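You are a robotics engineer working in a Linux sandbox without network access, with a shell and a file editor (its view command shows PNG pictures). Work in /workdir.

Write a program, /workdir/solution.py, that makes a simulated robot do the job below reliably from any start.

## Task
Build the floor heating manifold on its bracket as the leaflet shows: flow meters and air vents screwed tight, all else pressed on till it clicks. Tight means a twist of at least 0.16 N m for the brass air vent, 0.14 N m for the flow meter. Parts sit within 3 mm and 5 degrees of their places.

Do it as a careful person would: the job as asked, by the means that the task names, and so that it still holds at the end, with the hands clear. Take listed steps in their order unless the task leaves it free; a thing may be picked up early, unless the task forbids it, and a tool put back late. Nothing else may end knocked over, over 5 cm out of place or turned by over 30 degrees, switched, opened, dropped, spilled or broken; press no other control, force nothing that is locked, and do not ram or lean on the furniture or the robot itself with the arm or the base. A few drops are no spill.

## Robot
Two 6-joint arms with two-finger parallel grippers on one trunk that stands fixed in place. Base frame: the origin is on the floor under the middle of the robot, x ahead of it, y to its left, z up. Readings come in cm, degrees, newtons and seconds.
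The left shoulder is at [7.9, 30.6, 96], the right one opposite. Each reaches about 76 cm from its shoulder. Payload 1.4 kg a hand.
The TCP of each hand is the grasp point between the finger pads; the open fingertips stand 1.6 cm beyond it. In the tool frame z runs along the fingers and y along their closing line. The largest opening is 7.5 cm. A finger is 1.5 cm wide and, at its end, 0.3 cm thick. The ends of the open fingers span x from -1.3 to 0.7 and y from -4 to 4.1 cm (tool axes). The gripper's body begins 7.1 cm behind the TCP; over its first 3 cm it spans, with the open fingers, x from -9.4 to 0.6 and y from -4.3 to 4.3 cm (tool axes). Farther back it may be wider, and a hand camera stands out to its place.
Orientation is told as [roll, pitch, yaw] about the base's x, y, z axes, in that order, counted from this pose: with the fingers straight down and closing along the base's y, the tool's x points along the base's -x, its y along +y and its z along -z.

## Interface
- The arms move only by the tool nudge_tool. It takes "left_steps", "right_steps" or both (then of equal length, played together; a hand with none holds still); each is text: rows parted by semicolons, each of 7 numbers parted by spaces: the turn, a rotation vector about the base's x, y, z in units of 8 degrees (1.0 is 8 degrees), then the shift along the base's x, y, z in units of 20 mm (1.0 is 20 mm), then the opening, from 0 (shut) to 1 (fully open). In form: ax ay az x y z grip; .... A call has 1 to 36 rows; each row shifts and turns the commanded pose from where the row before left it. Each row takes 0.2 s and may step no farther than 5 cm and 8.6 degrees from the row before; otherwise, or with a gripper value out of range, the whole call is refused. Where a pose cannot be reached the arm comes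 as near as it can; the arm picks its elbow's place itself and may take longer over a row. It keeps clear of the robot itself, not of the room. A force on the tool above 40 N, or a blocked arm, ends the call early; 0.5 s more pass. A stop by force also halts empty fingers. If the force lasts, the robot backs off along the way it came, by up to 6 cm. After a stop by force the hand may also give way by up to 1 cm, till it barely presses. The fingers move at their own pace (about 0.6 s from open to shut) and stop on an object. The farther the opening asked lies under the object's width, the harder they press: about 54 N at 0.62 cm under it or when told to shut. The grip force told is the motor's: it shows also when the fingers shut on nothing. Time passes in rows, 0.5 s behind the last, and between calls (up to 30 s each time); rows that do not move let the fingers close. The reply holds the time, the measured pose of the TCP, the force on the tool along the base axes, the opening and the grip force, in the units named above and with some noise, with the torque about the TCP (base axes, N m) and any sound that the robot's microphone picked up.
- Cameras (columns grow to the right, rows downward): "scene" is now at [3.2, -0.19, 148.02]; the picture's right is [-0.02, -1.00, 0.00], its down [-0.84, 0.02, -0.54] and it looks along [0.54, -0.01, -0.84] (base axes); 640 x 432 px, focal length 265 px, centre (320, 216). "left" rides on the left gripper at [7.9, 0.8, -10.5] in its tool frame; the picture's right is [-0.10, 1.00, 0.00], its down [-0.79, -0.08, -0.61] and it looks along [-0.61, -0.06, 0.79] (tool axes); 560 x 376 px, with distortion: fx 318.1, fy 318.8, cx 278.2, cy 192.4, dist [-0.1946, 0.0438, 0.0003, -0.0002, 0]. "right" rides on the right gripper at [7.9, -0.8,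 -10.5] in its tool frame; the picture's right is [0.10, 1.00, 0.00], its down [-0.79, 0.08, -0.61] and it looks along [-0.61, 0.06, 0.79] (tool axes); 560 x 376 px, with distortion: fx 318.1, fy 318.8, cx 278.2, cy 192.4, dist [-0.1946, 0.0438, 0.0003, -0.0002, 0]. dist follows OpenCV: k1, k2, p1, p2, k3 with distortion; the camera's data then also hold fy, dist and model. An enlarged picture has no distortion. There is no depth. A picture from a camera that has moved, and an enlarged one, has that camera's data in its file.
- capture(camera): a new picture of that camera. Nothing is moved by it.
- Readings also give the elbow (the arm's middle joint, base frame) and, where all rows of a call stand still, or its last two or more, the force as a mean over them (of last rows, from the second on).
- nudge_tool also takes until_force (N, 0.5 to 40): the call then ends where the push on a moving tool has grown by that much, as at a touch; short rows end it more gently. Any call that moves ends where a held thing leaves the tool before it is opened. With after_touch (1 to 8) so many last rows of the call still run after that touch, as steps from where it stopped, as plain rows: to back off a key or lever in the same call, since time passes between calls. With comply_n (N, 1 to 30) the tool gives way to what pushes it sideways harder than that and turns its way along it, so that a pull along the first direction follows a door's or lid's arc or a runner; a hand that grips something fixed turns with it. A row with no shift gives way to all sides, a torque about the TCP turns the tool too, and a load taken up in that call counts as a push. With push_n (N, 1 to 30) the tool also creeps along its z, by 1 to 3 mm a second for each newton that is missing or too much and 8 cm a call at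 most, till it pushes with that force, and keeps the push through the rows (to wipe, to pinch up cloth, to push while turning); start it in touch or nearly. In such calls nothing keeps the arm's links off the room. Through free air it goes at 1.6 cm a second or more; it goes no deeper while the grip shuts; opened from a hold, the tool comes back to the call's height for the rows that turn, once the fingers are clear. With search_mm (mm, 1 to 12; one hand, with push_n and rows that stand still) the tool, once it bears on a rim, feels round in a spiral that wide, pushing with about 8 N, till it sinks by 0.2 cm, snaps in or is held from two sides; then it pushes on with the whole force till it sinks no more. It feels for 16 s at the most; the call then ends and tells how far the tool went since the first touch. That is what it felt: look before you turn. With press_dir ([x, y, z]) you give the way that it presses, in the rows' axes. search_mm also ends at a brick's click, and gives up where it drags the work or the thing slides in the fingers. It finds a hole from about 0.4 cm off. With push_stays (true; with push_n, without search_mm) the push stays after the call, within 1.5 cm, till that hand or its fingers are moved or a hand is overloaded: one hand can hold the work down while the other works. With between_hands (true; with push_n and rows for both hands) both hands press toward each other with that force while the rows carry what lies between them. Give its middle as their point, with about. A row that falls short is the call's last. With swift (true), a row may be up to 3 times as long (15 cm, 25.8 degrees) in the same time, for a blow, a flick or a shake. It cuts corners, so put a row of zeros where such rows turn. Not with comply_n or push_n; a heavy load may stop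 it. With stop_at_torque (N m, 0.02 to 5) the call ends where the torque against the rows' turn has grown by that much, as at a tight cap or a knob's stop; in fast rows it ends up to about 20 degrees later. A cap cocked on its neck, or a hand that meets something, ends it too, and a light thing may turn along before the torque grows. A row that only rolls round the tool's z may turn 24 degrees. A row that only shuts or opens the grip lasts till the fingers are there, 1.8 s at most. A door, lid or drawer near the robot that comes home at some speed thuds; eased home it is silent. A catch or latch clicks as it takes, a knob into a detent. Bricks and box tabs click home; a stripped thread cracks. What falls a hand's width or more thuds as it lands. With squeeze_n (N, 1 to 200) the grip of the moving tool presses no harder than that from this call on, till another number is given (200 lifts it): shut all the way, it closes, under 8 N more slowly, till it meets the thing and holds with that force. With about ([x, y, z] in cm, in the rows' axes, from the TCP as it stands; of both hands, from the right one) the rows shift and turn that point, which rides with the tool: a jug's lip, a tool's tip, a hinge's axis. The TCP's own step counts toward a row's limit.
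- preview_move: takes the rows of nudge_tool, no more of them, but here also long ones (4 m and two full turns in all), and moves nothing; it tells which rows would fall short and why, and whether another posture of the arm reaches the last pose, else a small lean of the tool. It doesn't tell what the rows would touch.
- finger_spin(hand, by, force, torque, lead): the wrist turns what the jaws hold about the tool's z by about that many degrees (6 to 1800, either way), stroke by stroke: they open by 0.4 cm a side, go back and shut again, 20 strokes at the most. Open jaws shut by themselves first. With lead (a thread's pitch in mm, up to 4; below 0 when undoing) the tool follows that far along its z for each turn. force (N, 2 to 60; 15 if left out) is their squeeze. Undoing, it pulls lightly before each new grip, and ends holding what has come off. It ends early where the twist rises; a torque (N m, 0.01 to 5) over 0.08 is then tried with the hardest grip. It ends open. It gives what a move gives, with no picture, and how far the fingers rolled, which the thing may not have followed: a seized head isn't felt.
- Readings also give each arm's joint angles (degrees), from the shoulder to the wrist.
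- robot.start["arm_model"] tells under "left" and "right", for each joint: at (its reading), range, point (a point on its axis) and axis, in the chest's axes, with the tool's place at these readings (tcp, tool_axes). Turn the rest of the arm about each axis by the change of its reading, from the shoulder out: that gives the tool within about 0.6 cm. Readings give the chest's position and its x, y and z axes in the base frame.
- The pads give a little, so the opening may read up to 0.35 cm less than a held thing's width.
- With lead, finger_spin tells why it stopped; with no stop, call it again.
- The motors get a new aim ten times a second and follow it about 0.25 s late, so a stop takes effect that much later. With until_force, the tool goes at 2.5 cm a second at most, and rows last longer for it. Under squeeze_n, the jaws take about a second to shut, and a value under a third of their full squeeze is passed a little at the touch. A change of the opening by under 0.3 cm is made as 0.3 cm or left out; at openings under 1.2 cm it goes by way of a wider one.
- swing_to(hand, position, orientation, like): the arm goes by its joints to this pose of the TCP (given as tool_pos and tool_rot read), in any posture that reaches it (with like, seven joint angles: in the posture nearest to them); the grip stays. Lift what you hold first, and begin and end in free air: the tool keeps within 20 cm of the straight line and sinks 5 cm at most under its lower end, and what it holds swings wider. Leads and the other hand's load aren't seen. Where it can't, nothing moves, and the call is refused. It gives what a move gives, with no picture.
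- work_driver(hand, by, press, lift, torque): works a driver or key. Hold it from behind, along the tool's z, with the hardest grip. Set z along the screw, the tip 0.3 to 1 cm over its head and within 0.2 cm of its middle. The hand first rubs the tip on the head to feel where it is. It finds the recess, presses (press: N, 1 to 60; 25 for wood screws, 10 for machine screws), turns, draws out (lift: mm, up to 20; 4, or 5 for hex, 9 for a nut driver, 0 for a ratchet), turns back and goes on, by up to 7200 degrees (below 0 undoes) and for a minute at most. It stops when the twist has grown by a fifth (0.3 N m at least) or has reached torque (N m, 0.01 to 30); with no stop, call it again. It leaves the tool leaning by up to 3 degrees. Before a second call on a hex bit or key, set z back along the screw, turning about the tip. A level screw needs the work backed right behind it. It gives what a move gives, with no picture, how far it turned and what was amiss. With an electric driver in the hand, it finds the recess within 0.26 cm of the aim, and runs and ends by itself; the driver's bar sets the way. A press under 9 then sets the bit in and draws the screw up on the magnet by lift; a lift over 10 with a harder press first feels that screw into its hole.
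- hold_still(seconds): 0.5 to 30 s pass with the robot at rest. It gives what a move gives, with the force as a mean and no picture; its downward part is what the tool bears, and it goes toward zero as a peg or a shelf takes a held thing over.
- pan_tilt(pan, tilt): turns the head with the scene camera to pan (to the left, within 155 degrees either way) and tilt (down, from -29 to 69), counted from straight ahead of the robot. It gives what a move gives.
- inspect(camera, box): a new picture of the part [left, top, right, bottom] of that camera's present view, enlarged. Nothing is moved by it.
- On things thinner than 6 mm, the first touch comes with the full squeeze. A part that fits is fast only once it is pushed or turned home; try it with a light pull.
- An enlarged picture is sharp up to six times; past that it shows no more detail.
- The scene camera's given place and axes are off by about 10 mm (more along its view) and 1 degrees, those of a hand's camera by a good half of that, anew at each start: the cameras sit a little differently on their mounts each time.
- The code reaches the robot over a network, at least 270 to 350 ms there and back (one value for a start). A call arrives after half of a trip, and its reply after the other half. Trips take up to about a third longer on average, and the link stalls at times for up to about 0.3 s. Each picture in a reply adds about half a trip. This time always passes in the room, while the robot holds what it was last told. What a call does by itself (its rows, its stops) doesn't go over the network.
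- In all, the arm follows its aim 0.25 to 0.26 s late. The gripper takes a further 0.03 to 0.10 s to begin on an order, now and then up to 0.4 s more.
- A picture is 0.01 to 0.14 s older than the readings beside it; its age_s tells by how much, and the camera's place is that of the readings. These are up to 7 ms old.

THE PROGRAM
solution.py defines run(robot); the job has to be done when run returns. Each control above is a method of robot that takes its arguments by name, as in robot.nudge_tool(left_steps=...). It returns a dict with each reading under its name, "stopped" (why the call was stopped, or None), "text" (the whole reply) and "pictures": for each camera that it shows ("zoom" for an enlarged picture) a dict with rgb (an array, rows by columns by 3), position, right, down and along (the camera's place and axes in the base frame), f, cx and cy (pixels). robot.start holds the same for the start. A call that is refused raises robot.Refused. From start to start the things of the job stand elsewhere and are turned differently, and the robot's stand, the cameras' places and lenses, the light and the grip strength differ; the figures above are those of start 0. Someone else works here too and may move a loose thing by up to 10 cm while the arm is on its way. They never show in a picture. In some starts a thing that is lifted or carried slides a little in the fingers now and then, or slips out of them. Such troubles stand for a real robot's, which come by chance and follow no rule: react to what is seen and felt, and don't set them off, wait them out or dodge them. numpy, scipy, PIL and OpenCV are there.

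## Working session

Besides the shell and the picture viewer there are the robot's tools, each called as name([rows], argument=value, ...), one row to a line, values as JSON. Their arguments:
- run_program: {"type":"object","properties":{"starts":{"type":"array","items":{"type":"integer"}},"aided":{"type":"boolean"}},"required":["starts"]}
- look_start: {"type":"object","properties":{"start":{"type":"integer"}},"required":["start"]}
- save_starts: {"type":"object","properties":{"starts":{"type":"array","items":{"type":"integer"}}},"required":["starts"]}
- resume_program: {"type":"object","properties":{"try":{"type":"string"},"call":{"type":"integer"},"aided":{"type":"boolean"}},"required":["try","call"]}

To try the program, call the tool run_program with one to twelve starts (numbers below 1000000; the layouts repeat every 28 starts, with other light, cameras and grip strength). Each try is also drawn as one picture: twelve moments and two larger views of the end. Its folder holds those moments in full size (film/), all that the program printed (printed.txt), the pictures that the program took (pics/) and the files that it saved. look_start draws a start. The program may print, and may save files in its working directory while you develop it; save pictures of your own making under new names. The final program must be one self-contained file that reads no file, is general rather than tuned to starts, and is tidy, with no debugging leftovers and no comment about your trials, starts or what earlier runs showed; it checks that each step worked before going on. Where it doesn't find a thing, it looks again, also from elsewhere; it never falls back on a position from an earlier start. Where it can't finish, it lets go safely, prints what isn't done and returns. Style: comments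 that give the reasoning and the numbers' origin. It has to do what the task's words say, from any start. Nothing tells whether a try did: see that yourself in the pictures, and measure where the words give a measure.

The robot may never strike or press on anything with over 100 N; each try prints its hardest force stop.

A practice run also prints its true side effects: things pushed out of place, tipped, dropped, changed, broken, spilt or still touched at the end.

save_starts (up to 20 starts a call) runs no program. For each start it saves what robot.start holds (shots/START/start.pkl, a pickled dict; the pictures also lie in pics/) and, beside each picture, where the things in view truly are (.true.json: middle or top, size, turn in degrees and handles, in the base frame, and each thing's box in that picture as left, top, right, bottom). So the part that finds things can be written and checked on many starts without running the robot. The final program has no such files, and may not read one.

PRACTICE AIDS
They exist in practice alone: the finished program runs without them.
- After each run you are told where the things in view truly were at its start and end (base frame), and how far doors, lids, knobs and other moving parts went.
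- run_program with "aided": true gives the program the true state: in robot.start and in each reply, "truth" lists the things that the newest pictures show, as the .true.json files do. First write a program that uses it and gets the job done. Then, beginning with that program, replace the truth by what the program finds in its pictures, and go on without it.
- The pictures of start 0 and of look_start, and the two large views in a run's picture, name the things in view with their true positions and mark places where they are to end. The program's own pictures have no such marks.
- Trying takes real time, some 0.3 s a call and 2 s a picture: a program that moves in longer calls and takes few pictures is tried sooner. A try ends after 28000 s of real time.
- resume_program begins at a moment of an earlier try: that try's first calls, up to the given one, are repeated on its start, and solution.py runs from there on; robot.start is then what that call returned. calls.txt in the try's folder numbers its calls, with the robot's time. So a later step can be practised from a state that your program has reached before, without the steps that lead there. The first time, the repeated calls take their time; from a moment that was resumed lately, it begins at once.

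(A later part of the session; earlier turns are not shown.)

```bash
cd /workdir; cat src/20_view.py; head -9 runs/051_start72/log.txt | cut -c1-120; for f in runs/047_start*/log.txt runs/051_start*/log.txt runs/056*/log.txt; do grep " hand " $f | head -6 | awk '{printf "%s ", $4}'; echo; done | sort | head -12
```

```text
# ---------------------------------------------------------------- pictures, and fitting shapes to them

class View:
    """One picture with its lens; read is the camera's pose as the robot tells it."""

    def __init__(self, picture):
        self.rgb = np.asarray(picture['rgb'])
        self.height, self.width = self.rgb.shape[:2]
        axes = np.array([picture['right'], picture['down'], picture['along']], float).T
        self.read = pose(picture['position'], Rotation.from_matrix(axes).as_matrix())
        self.focal = np.array([picture['f'], picture.get('fy', picture['f'])], float)
        # The told centre counts from the picture's corner, pixel indices from the first pixel's middle.
        self.centre = np.array([picture['cx'], picture['cy']], float) - 0.5
        self.dist = np.array(picture['dist'], float) if 'dist' in picture else None
        self.smooth = cv2.GaussianBlur(self.rgb.astype(np.float32), (0, 0), 0.8)

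    def project(self, points):
        """Pixels of points given in the camera's frame."""
        xy = points[..., :2] / np.maximum(points[..., 2:], 0.1)
        if self.dist is not None:
            k1, k2, p1, p2, k3 = self.dist
            x, y = xy[..., 0], xy[..., 1]
            r2 = x * x + y * y
            k = 1 + r2 * (k1 + r2 * (k2 + r2 * k3))
            xy = np.stack([x * k + 2 * p1 * x * y + p2 * (r2 + 2 * x * x),
                           y * k + p1 * (r2 + 2 * y * y) + 2 * p2 * x * y], -1)
        return xy * self.focal + self.centre

    def rays(self, pixels):
        """Directions in the camera's frame through these pixels."""
        xy = (np.asarray(pixels, float).reshape(-1, 2) - self.centre) / self.focal
        if self.dist is not None:
            xy = cv2.undistortPoints(xy[:, None], np.eye(3), self.dist)[:, 0]
        return np.c_[xy, np.ones(len(xy))]

    def box_round(self, point, width):
        """The part of the picture that is about so many cm wide round a point in the camera's frame."""
        whole = np.array([self.width, self.height])
        size = whole * min(width * self.focal[0] / point[2] / self.width, 1)
        corner = np.clip(self.project(point) - size / 2, 0, whole - size)
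        return [int(v) for v in (*corner, *(corner + size))]

    def grain(self, blur):
        """At each pixel the direction of the edge there (cosine and sine of twice its angle), faded where weak."""
        image = cv2.GaussianBlur(self.smooth, (0, 0), blur)
        level = image.mean(2, keepdims=True) + 25
        gx, gy = (cv2.Sobel(image, cv2.CV_32F, *d, scale=0.125) / level for d in ((1, 0), (0, 1)))
        power = (gx * gx + gy * gy).sum(2) + (0.06 / blur) ** 2
        return np.dstack([(gx * gx - gy * gy).sum(2) / power, 2 * (gx * gy).sum(2) / power]).astype(np.float32)

    def inside(self, pixels, margin=2):
        return np.all((pixels > margin) & (pixels < np.array([self.width, self.height]) - 1 - margin), axis=-1)

    def sample(self, image, pixels):
        pixels = np.asarray(pixels, np.float32)
        return cv2.remap(image, pixels[..., 0], pixels[..., 1], cv2.INTER_LINEAR,
                         borderMode=cv2.BORDER_REPLICATE)


class Trace:
    """The edge points of one shape that a view can see."""

    def __init__(self, view, shape, in_camera, covers=(), spacing=4.0):
        """in_camera is the shape's pose in the camera's frame; covers holds (shape, such a pose, margin)."""
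        self.view = view
        eye = inv(in_camera)[:3, 3]
        middle = np.vstack(shape.corners).mean(0)
        points, tangents, curve = shape.edges(eye, spacing * norm(eye - middle) / view.focal[0])
        seen = carry(in_camera, points)
        keep = (seen[:, 2] > 2) & view.inside(view.project(seen), 3)
        keep[keep] = ~shape.hides(points[keep], eye)
        for cover, cover_pose, margin in covers:
            back = inv(cover_pose)
            keep[keep] = ~cover.hides(carry(back, seen[keep]), back[:3, 3], margin)
        self.points, self.tangents, self.curve = points[keep], tangents[keep], curve[keep]
        # Where edges crowd together, as on circles seen from the side, they share one vote.
        pixels = self.pixels(in_camera)
        self.votes = 1 / cKDTree(pixels).query_ball_point(pixels, 0.7 * spacing, return_length=True)
        if len(self) and not shape.large():
            # So do those of one direction: else long rims would outvote the short flanks that tell a part's distance.
            normals = self.normals(in_camera)
            votes = self.votes / ((normals @ normals.T) ** 4 @ self.votes)
            self.votes = votes * self.votes.sum() / votes.sum()

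    def __len__(self):
        return len(self.points)

    def pixels(self, in_camera):
        return self.view.project(carry(in_camera, self.points))

    def normals(self, in_camera):
        along = self.view.project(carry(in_camera, self.points + 0.01 * self.tangents)) - self.pixels(in_camera)
        return unit(along[:, ::-1] * [1, -1] + 1e-12)

    def snap(self, in_camera, reach):
        """For each point the nearest clear edge across its curve: pixel, normal and a weight from 0 to 1."""
        pixels, normals = self.pixels(in_camera), self.normals(in_camera)
        offsets = np.arange(-reach - 1.5, reach + 1.6, 0.5)
        across = pixels[:, None] + offsets[None, :, None] * normals[:, None]
        along = normals[:, None, ::-1] * [1, -1]
        colour = sum(self.view.sample(self.view.smooth, across + s * along) for s in (-1.3, 0, 1.3)) / 3
        # Neighbours on one curve share their evidence, which lifts faint edges out of the grain.
        shared = colour.copy()
        close = (np.diff(self.curve) == 0) & (np.linalg.norm(np.diff(pixels, axis=0), axis=1) < 8)
        both = np.r_[False, close] & np.r_[close, False]
        shared[both] = (np.roll(colour, 1, 0)[both] + 2 * colour[both] + np.roll(colour, -1, 0)[both]) / 4
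        # Contrast relative to brightness, so that dark and bright edges count alike.
        slope = (shared[:, 2:] - shared[:, :-2]) / (shared[:, 1:-1].mean(2, keepdims=True) + 25)
        strength = np.linalg.norm(slope, axis=2)
        offsets = offsets[2:-2]
        left, middle, right = strength[:, :-2], strength[:, 1:-1], strength[:, 2:]
        merit = np.where((middle >= left) & (middle > right), middle / (middle + 0.08), 0)
        best = np.argmax(merit * np.exp(-0.7 * (offsets / reach) ** 2), axis=1)
        rows = np.arange(len(best))
        a, b, c = left[rows, best], middle[rows, best], right[rows, best]
        shift = offsets[best] + 0.5 * np.clip(0.5 * (a - c) / np.minimum(a - 2 * b + c, -1e-9), -0.5, 0.5)
        weight = np.where(merit[rows, best] > 0, b * b / (b * b + 0.035 ** 2), 0)
        return pixels + shift[:, None] * normals, normals, weight


class Sight:
    """A shape expected in a view; place(x) gives its pose in the camera's frame for the unknowns x."""

    def __init__(self, view, shape, place, covers=()):
        self.view, self.shape, self.place, self.covers = view, shape, place, covers

    def trace(self, x, spacing=4.0):
        covers = self.covers(x) if callable(self.covers) else self.covers
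        return Trace(self.view, self.shape, self.place(x), covers, spacing)

    def slopes(self, trace, x, sigma):
        """The trace's pixels, and how they move for one sigma of each unknown."""
        pixels = trace.pixels(self.place(x))
        moved = [trace.pixels(self.place(x + 1e-3 * step)) for step in np.diag(sigma)]
        return pixels, (np.stack(moved, -1) - pixels[..., None]) / 1e-3


class Fit:
    """The unknowns x (zero give or take sigma) that lay the sights' edges on those of the pictures."""

    def __init__(self, sights, sigma, search=True):
        self.sights, self.sigma = sights, np.asarray(sigma, float)
        starts, reach = self.search() if search else ([np.zeros(len(sigma))], 5.0)
        tried = [self.refine(x, [reach, 0.7 * reach, 0.5 * reach]) for x in starts] if len(starts) > 1 else []
        x = max(tried, key=lambda t: t[1] - 0.004 * norm(t[0] / self.sigma) ** 2)[0] if tried else starts[0]
        reaches = [r for r in (reach, 0.7 * reach) if r > 4 and not tried] + [4, 3, 2.5, 2, 2]
        self.x, self.support, self.count, self.cov = self.refine(x, reaches)

    def search(self, span=2.6, budget=40000):
        """Scores a grid over the prior, finest where the edges move most; gives its best distinct peaks."""
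        zero = np.zeros(len(self.sigma))
        traces = [(sight, sight.trace(zero)) for sight in self.sights]
        thin = max(1, sum(trace.votes.sum() for _, trace in traces) / 160)
        terms = []
        for sight, trace in traces:
            if len(trace):
                pixels, slopes = sight.slopes(trace, zero, self.sigma)
                some = np.unique(np.cumsum(trace.votes) // thin, return_index=True)[1]
                terms.append((sight.view, pixels[some], slopes[some], trace.normals(sight.place(zero))[some]))
        if not terms:
            return [zero], 5.0
        across = np.vstack([np.einsum('ni,nik->nk', normals, slopes) for _, _, slopes, normals in terms])
        power, axes = np.linalg.eigh(across.T @ across / len(across))
        swing, pitch = np.sqrt(np.maximum(power, 1e-9)), 1.5
        while np.prod(2 * np.floor(span * swing / pitch + 0.5) + 1) > budget:
            pitch *= 1.1
        ticks = [np.arange(-n, n + 1) * pitch / s for s, n in zip(swing, np.floor(span * swing / pitch + 0.5))]
        grid = np.stack(np.meshgrid(*ticks, indexing='ij'), -1).reshape(-1, len(swing))
        grid = grid[np.linalg.norm(grid, axis=1) < span + 1.0]
        units = (grid @ axes.T).astype(np.float32)
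        score = np.zeros(len(grid))
        for view, pixels, slopes, normals in terms:
            field = view.grain(max(1.0, 0.8 * pitch))
            nx, ny = normals.T
            along = np.c_[nx * nx - ny * ny, 2 * nx * ny].astype(np.float32).ravel()
            for i in range(0, len(grid), 8000):
                at = (units[i:i + 8000] @ slopes.reshape(-1, len(swing)).T.astype(np.float32)
                      + pixels.ravel().astype(np.float32)).reshape(-1, len(pixels), 2)
                score[i:i + 8000] += cv2.remap(field, at, None, cv2.INTER_NEAREST).reshape(len(at), -1) @ along
        score = score / len(across) - 0.003 * (grid ** 2).sum(1)
        starts, best = [], score.max()
        while len(starts) < 4 and score.max() >= best - 0.3 * abs(best):
            k = np.argmax(score)
            starts.append(units[k] * self.sigma)
            score[np.linalg.norm((grid - grid[k]) * swing, axis=1) < 2.2 * pitch] = -np.inf
        return starts, max(5.0, 2.2 * pitch)

    def refine(self, x, reaches):
        """Gauss-Newton on snapped edges; also gives the share of the edges found, their number and x's covariance."""
        x = np.array(x, float)
        for turn, reach in enumerate(reaches):
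            if turn % 3 == 0:
                traces = [(sight, sight.trace(x)) for sight in self.sights]
            rows, misses, weights, votes, noise = [np.zeros((0, len(x)))], [[]], [[]], [[]], [[]]
            for sight, trace in traces:
                if len(trace):
                    in_camera = sight.place(x)
                    found, normals, weight = trace.snap(in_camera, reach)
                    pixels, slopes = sight.slopes(trace, x, self.sigma)
                    rows.append(np.einsum('ni,nik->nk', normals, slopes))
                    misses.append(np.einsum('ni,ni->n', normals, found - pixels))
                    weights.append(weight * trace.votes)
                    votes.append(trace.votes)
                    # The models are good to about 0.3 mm, which is more pixels the closer the view.
                    noise.append(np.hypot(0.8, 0.03 * sight.view.focal[0] / carry(in_camera, trace.points)[:, 2]))
            rows, misses, weights, votes, noise = np.vstack(rows), *map(np.concatenate, (misses, weights, votes, noise))
            step = np.zeros(len(x))
            for _ in range(3):
                trust = weights / (1 + ((misses - rows @ step) / (0.5 * reach)) ** 2) ** 2 / noise ** 2
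                information = rows.T @ (rows * trust[:, None]) + np.eye(len(x))
                step = np.linalg.solve(information, rows.T @ (trust * misses) - x / self.sigma)
            x = x + step * self.sigma
        hits = weights * np.exp(-0.5 * ((misses - rows @ step) / np.maximum(1.0, 0.4 * noise)) ** 2)
        return x, hits.sum() / max(votes.sum(), 1), len(hits), np.linalg.inv(information) * np.outer(self.sigma, self.sigma)

[0 0] mount 0.95 [-0.08 -0.34  0.52  0.44 -0.38 -0.52]
[1 4] mount 0.94 [ 0.37 -0.14  0.92 -0.03 -0.13 -0.09]
[5 8] bracket [np.float64(0.8989622179608457), np.float64(0.2190802680043512), np.float64(0.15374333906115178)]
[8 15]   hand 0.8 947 [ 1.09  0.24  0.54  5.17 -3.86 -4.57]
[10 18]   hand 0.76 822 [ 0.03  0.05 -0.05 -0.11 -0.2   0.13]
[12 23]   hand 0.83 593 [ 0.11  0.11  0.04  0.18  0.18 -0.06]
[15 33]   hand 0.79 903 [ 0.82 -0.42 -0.64 -2.84  2.42 -0.77]
[17 37]   hand 0.75 846 [ 0.05  0.23 -0.03 -0.11  0.58  0.14]
[19 41]   hand 0.78 634 [ 0.1  -0.04 -0.02 -0.09  0.27  0.16]
0.5 0.49 0.54 0.78 0.75 0.77 
0.71 0.66 0.75 0.78 0.78 0.81 
0.72 0.64 0.74 0.81 0.8 0.83 
0.72 0.65 0.74 0.81 0.79 0.84 
0.72 0.65 0.77 0.76 0.75 0.8 
0.72 0.68 0.75 0.77 0.76 0.82 
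0.73 0.67 0.75 0.8 0.78 0.84 
0.73 0.69 0.75 0.79 0.75 0.81 
0.74 0.7 0.76 0.79 0.74 0.82 
0.75 0.71 0.77 0.8 0.81 0.83 
0.75 0.72 0.77 0.76 0.73 0.81 
0.76 0.71 0.77 0.81 0.8 0.84 
```

```bash
cd /workdir; ls; wc -l src/*; cat src/20_view.py
```

```text
__pycache__
c1.py
c2.py
c3.py
c4.py
c5.py
c6.py
c7.py
cal.py
dev.py
devarm.py
devx.py
e1.py
e2.py
e3.py
e4.py
e5.py
ed.py
exp.py
final.py
gl.py
he.py
kin.py
last.sh
lib.py
mk.sh
montage.py
mv.py
ov.py
pe.sh
pics
pk.py
ps.py
res.sh
runs
sd.py
sec.sh
shots
sm.sh
solution.py
src
start0
t1.py
t10.py
t11.py
t12.py
t13.py
t14.py
t15.py
t16.py
t2.py
t20.py
t21.py
t22.py
t3.py
t30.py
t31.py
t32.py
t4.py
t40.py
t41.py
t42.py
t43.py
t44.py
t45.py
t46.py
t5.py
t50.py
t51.py
t52.py
t53.py
t54.py
t55.py
t6.py
t60.py
t61.py
t62.py
t63.py
t64.py
t65.py
t66.py
t67.py
t7.py
t70.py
t71.py
t72.py
t73.py
t74.py
t8.py
t9.py
tmp
util.py
    85 src/00_base.py
   150 src/10_shape.py
   216 src/20_view.py
   182 src/25_models.py
   176 src/28_find.py
    61 src/30_chain.py
   243 src/40_arm.py
   150 src/45_plan.py
   169 src/50_cell.py
   187 src/55_survey.py
   337 src/60_fitter.py
   228 src/70_job.py
  2184 total

# ---------------------------------------------------------------- pictures, and fitting shapes to them

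class View:
    """One picture with its lens; read is the camera's pose as the robot tells it."""

    def __init__(self, picture):
        self.rgb = np.asarray(picture['rgb'])
        self.height, self.width = self.rgb.shape[:2]
        axes = np.array([picture['right'], picture['down'], picture['along']], float).T
        self.read = pose(picture['position'], Rotation.from_matrix(axes).as_matrix())
        self.focal = np.array([picture['f'], picture.get('fy', picture['f'])], float)
        # The told centre counts from the picture's corner, pixel indices from the first pixel's middle.
        self.centre = np.array([picture['cx'], picture['cy']], float) - 0.5
        self.dist = np.array(picture['dist'], float) if 'dist' in picture else None
        self.smooth = cv2.GaussianBlur(self.rgb.astype(np.float32), (0, 0), 0.8)

    def project(self, points):
        """Pixels of points given in the camera's frame."""
        xy = points[..., :2] / np.maximum(points[..., 2:], 0.1)
        if self.dist is not None:
            k1, k2, p1, p2, k3 = self.dist
            x, y = xy[..., 0], xy[..., 1]
            r2 = x * x + y * y
            k = 1 + r2 * (k1 + r2 * (k2 + r2 * k3))
            xy = np.stack([x * k + 2 * p1 * x * y + p2 * (r2 + 2 * x * x),
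                           y * k + p1 * (r2 + 2 * y * y) + 2 * p2 * x * y], -1)
        return xy * self.focal + self.centre

    def rays(self, pixels):
        """Directions in the camera's frame through these pixels."""
        xy = (np.asarray(pixels, float).reshape(-1, 2) - self.centre) / self.focal
        if self.dist is not None:
            xy = cv2.undistortPoints(xy[:, None], np.eye(3), self.dist)[:, 0]
        return np.c_[xy, np.ones(len(xy))]

    def box_round(self, point, width):
        """The part of the picture that is about so many cm wide round a point in the camera's frame."""
        whole = np.array([self.width, self.height])
        size = whole * min(width * self.focal[0] / point[2] / self.width, 1)
        corner = np.clip(self.project(point) - size / 2, 0, whole - size)
        return [int(v) for v in (*corner, *(corner + size))]

    def grain(self, blur):
        """At each pixel the direction of the edge there (cosine and sine of twice its angle), faded where weak."""
        image = cv2.GaussianBlur(self.smooth, (0, 0), blur)
        level = image.mean(2, keepdims=True) + 25
        gx, gy = (cv2.Sobel(image, cv2.CV_32F, *d, scale=0.125) / level for d in ((1, 0), (0, 1)))
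        power = (gx * gx + gy * gy).sum(2) + (0.06 / blur) ** 2
        return np.dstack([(gx * gx - gy * gy).sum(2) / power, 2 * (gx * gy).sum(2) / power]).astype(np.float32)

    def inside(self, pixels, margin=2):
        return np.all((pixels > margin) & (pixels < np.array([self.width, self.height]) - 1 - margin), axis=-1)

    def sample(self, image, pixels):
        pixels = np.asarray(pixels, np.float32)
        return cv2.remap(image, pixels[..., 0], pixels[..., 1], cv2.INTER_LINEAR,
                         borderMode=cv2.BORDER_REPLICATE)


class Trace:
    """The edge points of one shape that a view can see."""

    def __init__(self, view, shape, in_camera, covers=(), spacing=4.0):
        """in_camera is the shape's pose in the camera's frame; covers holds (shape, such a pose, margin)."""
        self.view = view
        eye = inv(in_camera)[:3, 3]
        middle = np.vstack(shape.corners).mean(0)
        points, tangents, curve = shape.edges(eye, spacing * norm(eye - middle) / view.focal[0])
        seen = carry(in_camera, points)
        keep = (seen[:, 2] > 2) & view.inside(view.project(seen), 3)
        keep[keep] = ~shape.hides(points[keep], eye)
        for cover, cover_pose, margin in covers:
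            back = inv(cover_pose)
            keep[keep] = ~cover.hides(carry(back, seen[keep]), back[:3, 3], margin)
        self.points, self.tangents, self.curve = points[keep], tangents[keep], curve[keep]
        # Where edges crowd together, as on circles seen from the side, they share one vote.
        pixels = self.pixels(in_camera)
        self.votes = 1 / cKDTree(pixels).query_ball_point(pixels, 0.7 * spacing, return_length=True)
        if len(self) and not shape.large():
            # So do those of one direction: else long rims would outvote the short flanks that tell a part's distance.
            normals = self.normals(in_camera)
            votes = self.votes / ((normals @ normals.T) ** 4 @ self.votes)
            self.votes = votes * self.votes.sum() / votes.sum()

    def __len__(self):
        return len(self.points)

    def pixels(self, in_camera):
        return self.view.project(carry(in_camera, self.points))

    def normals(self, in_camera):
        along = self.view.project(carry(in_camera, self.points + 0.01 * self.tangents)) - self.pixels(in_camera)
        return unit(along[:, ::-1] * [1, -1] + 1e-12)

    def snap(self, in_camera, reach):
        """For each point the nearest clear edge across its curve: pixel, normal and a weight from 0 to 1."""
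        pixels, normals = self.pixels(in_camera), self.normals(in_camera)
        offsets = np.arange(-reach - 1.5, reach + 1.6, 0.5)
        across = pixels[:, None] + offsets[None, :, None] * normals[:, None]
        along = normals[:, None, ::-1] * [1, -1]
        colour = sum(self.view.sample(self.view.smooth, across + s * along) for s in (-1.3, 0, 1.3)) / 3
        # Neighbours on one curve share their evidence, which lifts faint edges out of the grain.
        shared = colour.copy()
        close = (np.diff(self.curve) == 0) & (np.linalg.norm(np.diff(pixels, axis=0), axis=1) < 8)
        both = np.r_[False, close] & np.r_[close, False]
        shared[both] = (np.roll(colour, 1, 0)[both] + 2 * colour[both] + np.roll(colour, -1, 0)[both]) / 4
        # Contrast relative to brightness, so that dark and bright edges count alike.
        slope = (shared[:, 2:] - shared[:, :-2]) / (shared[:, 1:-1].mean(2, keepdims=True) + 25)
        strength = np.linalg.norm(slope, axis=2)
        offsets = offsets[2:-2]
        left, middle, right = strength[:, :-2], strength[:, 1:-1], strength[:, 2:]
        merit = np.where((middle >= left) & (middle > right), middle / (middle + 0.08), 0)
        best = np.argmax(merit * np.exp(-0.7 * (offsets / reach) ** 2), axis=1)
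        rows = np.arange(len(best))
        a, b, c = left[rows, best], middle[rows, best], right[rows, best]
        shift = offsets[best] + 0.5 * np.clip(0.5 * (a - c) / np.minimum(a - 2 * b + c, -1e-9), -0.5, 0.5)
        weight = np.where(merit[rows, best] > 0, b * b / (b * b + 0.035 ** 2), 0)
        return pixels + shift[:, None] * normals, normals, weight


class Sight:
    """A shape expected in a view; place(x) gives its pose in the camera's frame for the unknowns x."""

    def __init__(self, view, shape, place, covers=()):
        self.view, self.shape, self.place, self.covers = view, shape, place, covers

    def trace(self, x, spacing=4.0):
        covers = self.covers(x) if callable(self.covers) else self.covers
        return Trace(self.view, self.shape, self.place(x), covers, spacing)

    def slopes(self, trace, x, sigma):
        """The trace's pixels, and how they move for one sigma of each unknown."""
        pixels = trace.pixels(self.place(x))
        moved = [trace.pixels(self.place(x + 1e-3 * step)) for step in np.diag(sigma)]
        return pixels, (np.stack(moved, -1) - pixels[..., None]) / 1e-3


class Fit:
    """The unknowns x (zero give or take sigma) that lay the sights' edges on those of the pictures."""

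    def __init__(self, sights, sigma, search=True):
        self.sights, self.sigma = sights, np.asarray(sigma, float)
        starts, reach = self.search() if search else ([np.zeros(len(sigma))], 5.0)
        tried = [self.refine(x, [reach, 0.7 * reach, 0.5 * reach]) for x in starts] if len(starts) > 1 else []
        x = max(tried, key=lambda t: t[1] - 0.004 * norm(t[0] / self.sigma) ** 2)[0] if tried else starts[0]
        reaches = [r for r in (reach, 0.7 * reach) if r > 4 and not tried] + [4, 3, 2.5, 2, 2]
        self.x, self.support, self.count, self.cov = self.refine(x, reaches)

    def search(self, span=2.6, budget=40000):
        """Scores a grid over the prior, finest where the edges move most; gives its best distinct peaks."""
        zero = np.zeros(len(self.sigma))
        traces = [(sight, sight.trace(zero)) for sight in self.sights]
        thin = max(1, sum(trace.votes.sum() for _, trace in traces) / 160)
        terms = []
        for sight, trace in traces:
            if len(trace):
                pixels, slopes = sight.slopes(trace, zero, self.sigma)
                some = np.unique(np.cumsum(trace.votes) // thin, return_index=True)[1]
                terms.append((sight.view, pixels[some], slopes[some], trace.normals(sight.place(zero))[some]))
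        if not terms:
            return [zero], 5.0
        across = np.vstack([np.einsum('ni,nik->nk', normals, slopes) for _, _, slopes, normals in terms])
        power, axes = np.linalg.eigh(across.T @ across / len(across))
        swing, pitch = np.sqrt(np.maximum(power, 1e-9)), 1.5
        while np.prod(2 * np.floor(span * swing / pitch + 0.5) + 1) > budget:
            pitch *= 1.1
        ticks = [np.arange(-n, n + 1) * pitch / s for s, n in zip(swing, np.floor(span * swing / pitch + 0.5))]
        grid = np.stack(np.meshgrid(*ticks, indexing='ij'), -1).reshape(-1, len(swing))
        grid = grid[np.linalg.norm(grid, axis=1) < span + 1.0]
        units = (grid @ axes.T).astype(np.float32)
        score = np.zeros(len(grid))
        for view, pixels, slopes, normals in terms:
            field = view.grain(max(1.0, 0.8 * pitch))
            nx, ny = normals.T
            along = np.c_[nx * nx - ny * ny, 2 * nx * ny].astype(np.float32).ravel()
            for i in range(0, len(grid), 8000):
                at = (units[i:i + 8000] @ slopes.reshape(-1, len(swing)).T.astype(np.float32)
                      + pixels.ravel().astype(np.float32)).reshape(-1, len(pixels), 2)
                score[i:i + 8000] += cv2.remap(field, at, None, cv2.INTER_NEAREST).reshape(len(at), -1) @ along
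        score = score / len(across) - 0.003 * (grid ** 2).sum(1)
        starts, best = [], score.max()
        while len(starts) < 4 and score.max() >= best - 0.3 * abs(best):
            k = np.argmax(score)
            starts.append(units[k] * self.sigma)
            score[np.linalg.norm((grid - grid[k]) * swing, axis=1) < 2.2 * pitch] = -np.inf
        return starts, max(5.0, 2.2 * pitch)

    def refine(self, x, reaches):
        """Gauss-Newton on snapped edges; also gives the share of the edges found, their number and x's covariance."""
        x = np.array(x, float)
        for turn, reach in enumerate(reaches):
            if turn % 3 == 0:
                traces = [(sight, sight.trace(x)) for sight in self.sights]
            rows, misses, weights, votes, noise = [np.zeros((0, len(x)))], [[]], [[]], [[]], [[]]
            for sight, trace in traces:
                if len(trace):
                    in_camera = sight.place(x)
                    found, normals, weight = trace.snap(in_camera, reach)
                    pixels, slopes = sight.slopes(trace, x, self.sigma)
                    rows.append(np.einsum('ni,nik->nk', normals, slopes))
                    misses.append(np.einsum('ni,ni->n', normals, found - pixels))
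                    weights.append(weight * trace.votes)
                    votes.append(trace.votes)
                    # The models are good to about 0.3 mm, which is more pixels the closer the view.
                    noise.append(np.hypot(0.8, 0.03 * sight.view.focal[0] / carry(in_camera, trace.points)[:, 2]))
            rows, misses, weights, votes, noise = np.vstack(rows), *map(np.concatenate, (misses, weights, votes, noise))
            step = np.zeros(len(x))
            for _ in range(3):
                trust = weights / (1 + ((misses - rows @ step) / (0.5 * reach)) ** 2) ** 2 / noise ** 2
                information = rows.T @ (rows * trust[:, None]) + np.eye(len(x))
                step = np.linalg.solve(information, rows.T @ (trust * misses) - x / self.sigma)
            x = x + step * self.sigma
        hits = weights * np.exp(-0.5 * ((misses - rows @ step) / np.maximum(1.0, 0.4 * noise)) ** 2)
        return x, hits.sum() / max(votes.sum(), 1), len(hits), np.linalg.inv(information) * np.outer(self.sigma, self.sigma)
```

```bash
cd /workdir; cat src/50_cell.py
```

```text
# ---------------------------------------------------------------- the robot at its table

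TABLE_TOP, TRUNK = Thing('table', flat([55, 0, TABLE])), Thing('trunk', pose())
PARKED = {'left': pose([28, 44, 100], attitude(30, 10)), 'right': pose([25, -48, 100], attitude(-40, 10))}


class Cell:
    """The arms and the known things: what the hands' cameras tell of them, and moves that keep clear."""

    def __init__(self, robot):
        self.robot, self.things = robot, []
        self.arms = {side: Arm(robot, side) for side in ('left', 'right')}

    def note(self, *words):
        pass

    def named(self, name, fixed=False):
        return [thing for thing in self.things if thing.name == name and thing.fixed == fixed]

    def obstacles(self, *but):
        return [TABLE_TOP, TRUNK] + [thing for thing in self.things if thing not in but]

    # ---- the hands' cameras

    def covers(self, arm, T, but, width=None):
        """All that may hide a thing from the camera of a hand at T."""
        to_camera = inv(T @ arm.mount)
        covers = [(finger_shape(width or arm.width()), inv(arm.mount), 0.1)]
        if arm.held and arm.held is not but:
            covers.append((arm.held.shape, inv(arm.mount) @ arm.hold, 0.1))
        return covers + [(thing.shape, to_camera @ thing.pose, 0.0 if thing.fixed or thing.shape.slab else 0.1)
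                         for thing in self.things if thing not in (but, arm.held)]

    def see_hand(self, arm, view, q, give=0.0):
        """The hand's true pose by the fixed things in its picture, and its covariance; None if they don't show.
        give is how far (cm) contact may have bent the arm."""
        T, sigma = arm.pose_at(q), np.hypot(1.5 * arm.doubt(q), give * np.array([1, 1, 1, 3, 3, 3]))
        sights = [Sight(view, thing.shape, lambda x, P=thing.pose: inv(nudged(T, x) @ arm.mount) @ P,
                        lambda x, thing=thing: self.covers(arm, nudged(T, x), thing))
                  for thing in self.things if thing.fixed and thing is not arm.held]
        fit = Fit(sights, sigma)
        self.note('  hand', fit.support, fit.count, fit.x)
        return (nudged(T, fit.x), fit.cov) if fit.support > 0.38 and fit.count > 60 else None

    def locate_hand(self, arm, view, q):
        """Learns the pose of a hand in free air."""
        seen = self.see_hand(arm, view, q)
        if seen:
            arm.learn(q, seen[0], 4 * seen[1] + np.diag([0.02, 0.02, 0.02, 0.05, 0.05, 0.05]) ** 2)

    def fit_thing(self, arm, view, q, thing, P, play):
        """Fits a loose thing, up to play off pose P, together with the hand. Gives the fit and the thing's pose."""
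        T, middle, free = arm.pose_at(q), thing.shape.middle(P), 0.01 if thing.level else min(play, 0.5)
        fit = Fit([Sight(view, thing.shape, lambda x: inv(nudged(T, x[:6]) @ arm.mount) @ nudged(P, x[6:], middle),
                         self.covers(arm, T, thing))],
                  np.r_[1.5 * arm.doubt(q), play, play, free, 10 * free, 10 * free, 3 * play if thing.shape.large() else 10 * free])
        return fit, nudged(P, fit.x[6:], middle)

    def locate_thing(self, arm, view, q, thing, play):
        """Learns where a loose thing is. It should be within play of its noted place, but may have been moved, and
        then some of its edges still fit there: so it is always sought farther off too. If its height is known, that
        tells the hand's."""
        if not thing.level:
            self.locate_hand(arm, view, q)
        if room(thing.pose[None, :3, 3], [other for other in self.things if other.fixed]) < -0.1:
            play /= 4                           # it stands in a hole
        fit, fitted = self.fit_thing(arm, view, q, thing, thing.pose, play)
        others = [other for other in self.things if other is not thing and other.name in GRIPS]
        for wider in (3 * play, 7 * play):
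            rival, P = self.fit_thing(arm, view, q, thing, self.fit_thing(arm, view, q, thing, thing.pose, wider)[1], play)
            # Its neighbours look just like it, and a few edges fit anywhere.
            if (rival.support > fit.support + 0.03 and rival.count > 0.6 * fit.count
                    and all(norm(other.middle() - thing.shape.middle(P)) > 2 for other in others)):
                fit, fitted = rival, P
        self.note('  thing', thing.name, fit.support, fit.count, gap(fitted, thing.pose))
        if fit.support < 0.45 or fit.count < 20:
            raise Trouble('the %s is not where it was' % thing.name)
        T = nudged(arm.pose_at(q), fit.x[:6])
        if thing.level:
            arm.learn(q, T, 4 * fit.cov[:6, :6] + np.diag([0.05, 0.05, 0.03, 0.2, 0.2, 0.2]) ** 2)
        seen = arm.pose_at(q) @ inv(T) @ fitted
        thing.pose = pose(seen[:3, 3], fitted[:3, :3]) if thing.level else seen

    def check_hold(self, arm, view, q):
        """The fingers hide a part's flanks, which tell its distance and its lean. So its pose in them is measured anew
        only where that fits plainly better, and the more so if it seems to have pivoted."""
        hold = arm.hold
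        sights = [Sight(view, arm.held.shape, lambda x: inv(arm.mount) @ nudged(hold, x, TOE),
                        self.covers(arm, arm.pose_at(q), arm.held))]
        stays = Fit(sights, [0.02, 0.02, 0.02, 0.2, 0.2, 0.2], search=False)
        fits = [(0.06, Fit(sights, [0.2, 0.05, 0.2, 1, 0.3, 1])), (0.15, Fit(sights, [0.2, 0.05, 0.2, 1, 3, 1]))]
        if max(fit.support for _, fit in fits) < 0.55:
            fits.append((0.2, Fit(sights, [0.5, 0.05, 0.5, 2, 10, 2])))
        handicap, slid = max(fits, key=lambda pair: pair[1].support - pair[0])
        moved = slid.support > max(stays.support + handicap, 0.45)
        self.note('  held', stays.support, slid.support, 'SLID' if moved else '', slid.x)
        arm.hold = nudged(hold, slid.x if moved else stays.x * [0, 1, 0, 1, 0, 1], TOE)

    def calibrate_mount(self, arm):
        """The fingers show where the camera truly sits on the hand."""
        fit = Fit([Sight(arm.first_view, finger_shape(arm.width()), lambda x: nudged(inv(arm.mount), x))], [0.5] * 3 + [0.6] * 3)
        arm.mount = inv(nudged(inv(arm.mount), fit.x))
        self.note('mount', fit.support, fit.x)

    def calibrate(self, arm, bracket):
        """Three looks at the bracket in differing postures tell most of the arm's errors."""
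        side = 1 if arm.side == 'left' else -1
        for x, y, z, azimuth, tilt in ((-8, 10, 17, 30, 35), (-3, 9, 16, 65, 52), (2, 2, 17, 5, 55)):
            self.travel(arm, bracket @ pose([x, side * y, z], attitude(-side * azimuth, tilt)))
            self.locate_hand(arm, *arm.look())

    # ---- moves that keep clear

    def clearance(self, arm, T, but=None, width=None):
        """How far the hand at T and what it holds stay from everything else."""
        points = list(hand_points(arm, width or (arm.width() if arm.held else arm.opening)))
        if arm.held:
            points.append(carry(arm.hold, arm.held.shape.hull()))
        things = self.obstacles(arm.held, but)
        return min(room(carry(T, np.vstack(points)), things), wrist_room(arm, T, things))

    def standoff(self, arm, T, but=None):
        """A pose some 5 cm from T with a clear way to it: back along the fingers, or as much steeper as is needed."""
        def free(share):
            way = share * UP - (1 - share) * T[:3, 2]
            poses = [pose(length * unit(way)) @ T for length in (2.5, 4, 5.5)]
            return min(ease(arm, poses[-1]) / 2, 1.2, *(self.clearance(arm, P, but) for P in poses)), poses[-1]

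        return max(map(free, (0, 0.25, 0.5, 0.75)), key=lambda option: option[0])[1]

    def raised(self, arm, T, height):
        """T at this height at least, drawn back toward the shoulder as far as reach demands."""
        back = unit(np.r_[arm.chain.points[0, :2] - T[:2, 3], 0])
        for pull in range(12):
            higher = pose(pull * back + max(height - T[2, 3], 0) * UP) @ T
            if ease(arm, higher) > 3:
                return higher
        return T

    def route(self, arm, goal):
        """Joint angles for rows to the goal that rise on the way as far as is needed to pass 2 cm clear of everything."""
        start, end = arm.pose_at(arm.goal), arm.within_reach(goal)
        margin = min(2.0, self.clearance(arm, start) - 0.1, self.clearance(arm, goal) - 0.1)
        for height in min(start[2, 3], goal[2, 3]) + np.array([0, 1.5, 3, 4.5, 6, 8, 10, 13, 16, 20]):
            stops = [arm.goal] + [arm.within_reach(self.raised(arm, T, height)) for T in (start, goal) if T[2, 3] < height] + [end]
            legs = list(zip(stops, stops[1:]))
            if all(self.clearance(arm, arm.pose_at(q)) > margin for a, b in legs for q in arm.swing(a, b, 1.5)):
                break
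        return [q for a, b in legs for q in arm.swing(a, b, 2.5 if arm.held else 4.0)]

    def travel(self, arm, goal, rest=3):
        arm.move(self.route(arm, goal), rest)

    def park(self, arm):
        try:
            if norm(gap(arm.pose_at(arm.goal), PARKED[arm.side])[:3]) > 5:
                self.travel(arm, PARKED[arm.side], rest=0)
        except Trouble:
            # If its own body is in the way, the robot can find a way round; but that heeds nothing on the table.
            if arm.held or room(arm.here()[None, :3, 3], [TABLE_TOP] + self.things, 12) < 12:
                raise
            arm.jump(arm.within_reach(PARKED[arm.side]))

    def make_way_for(self, arm):
        for other in self.arms.values():
            if other is not arm:
                self.park(other)
```

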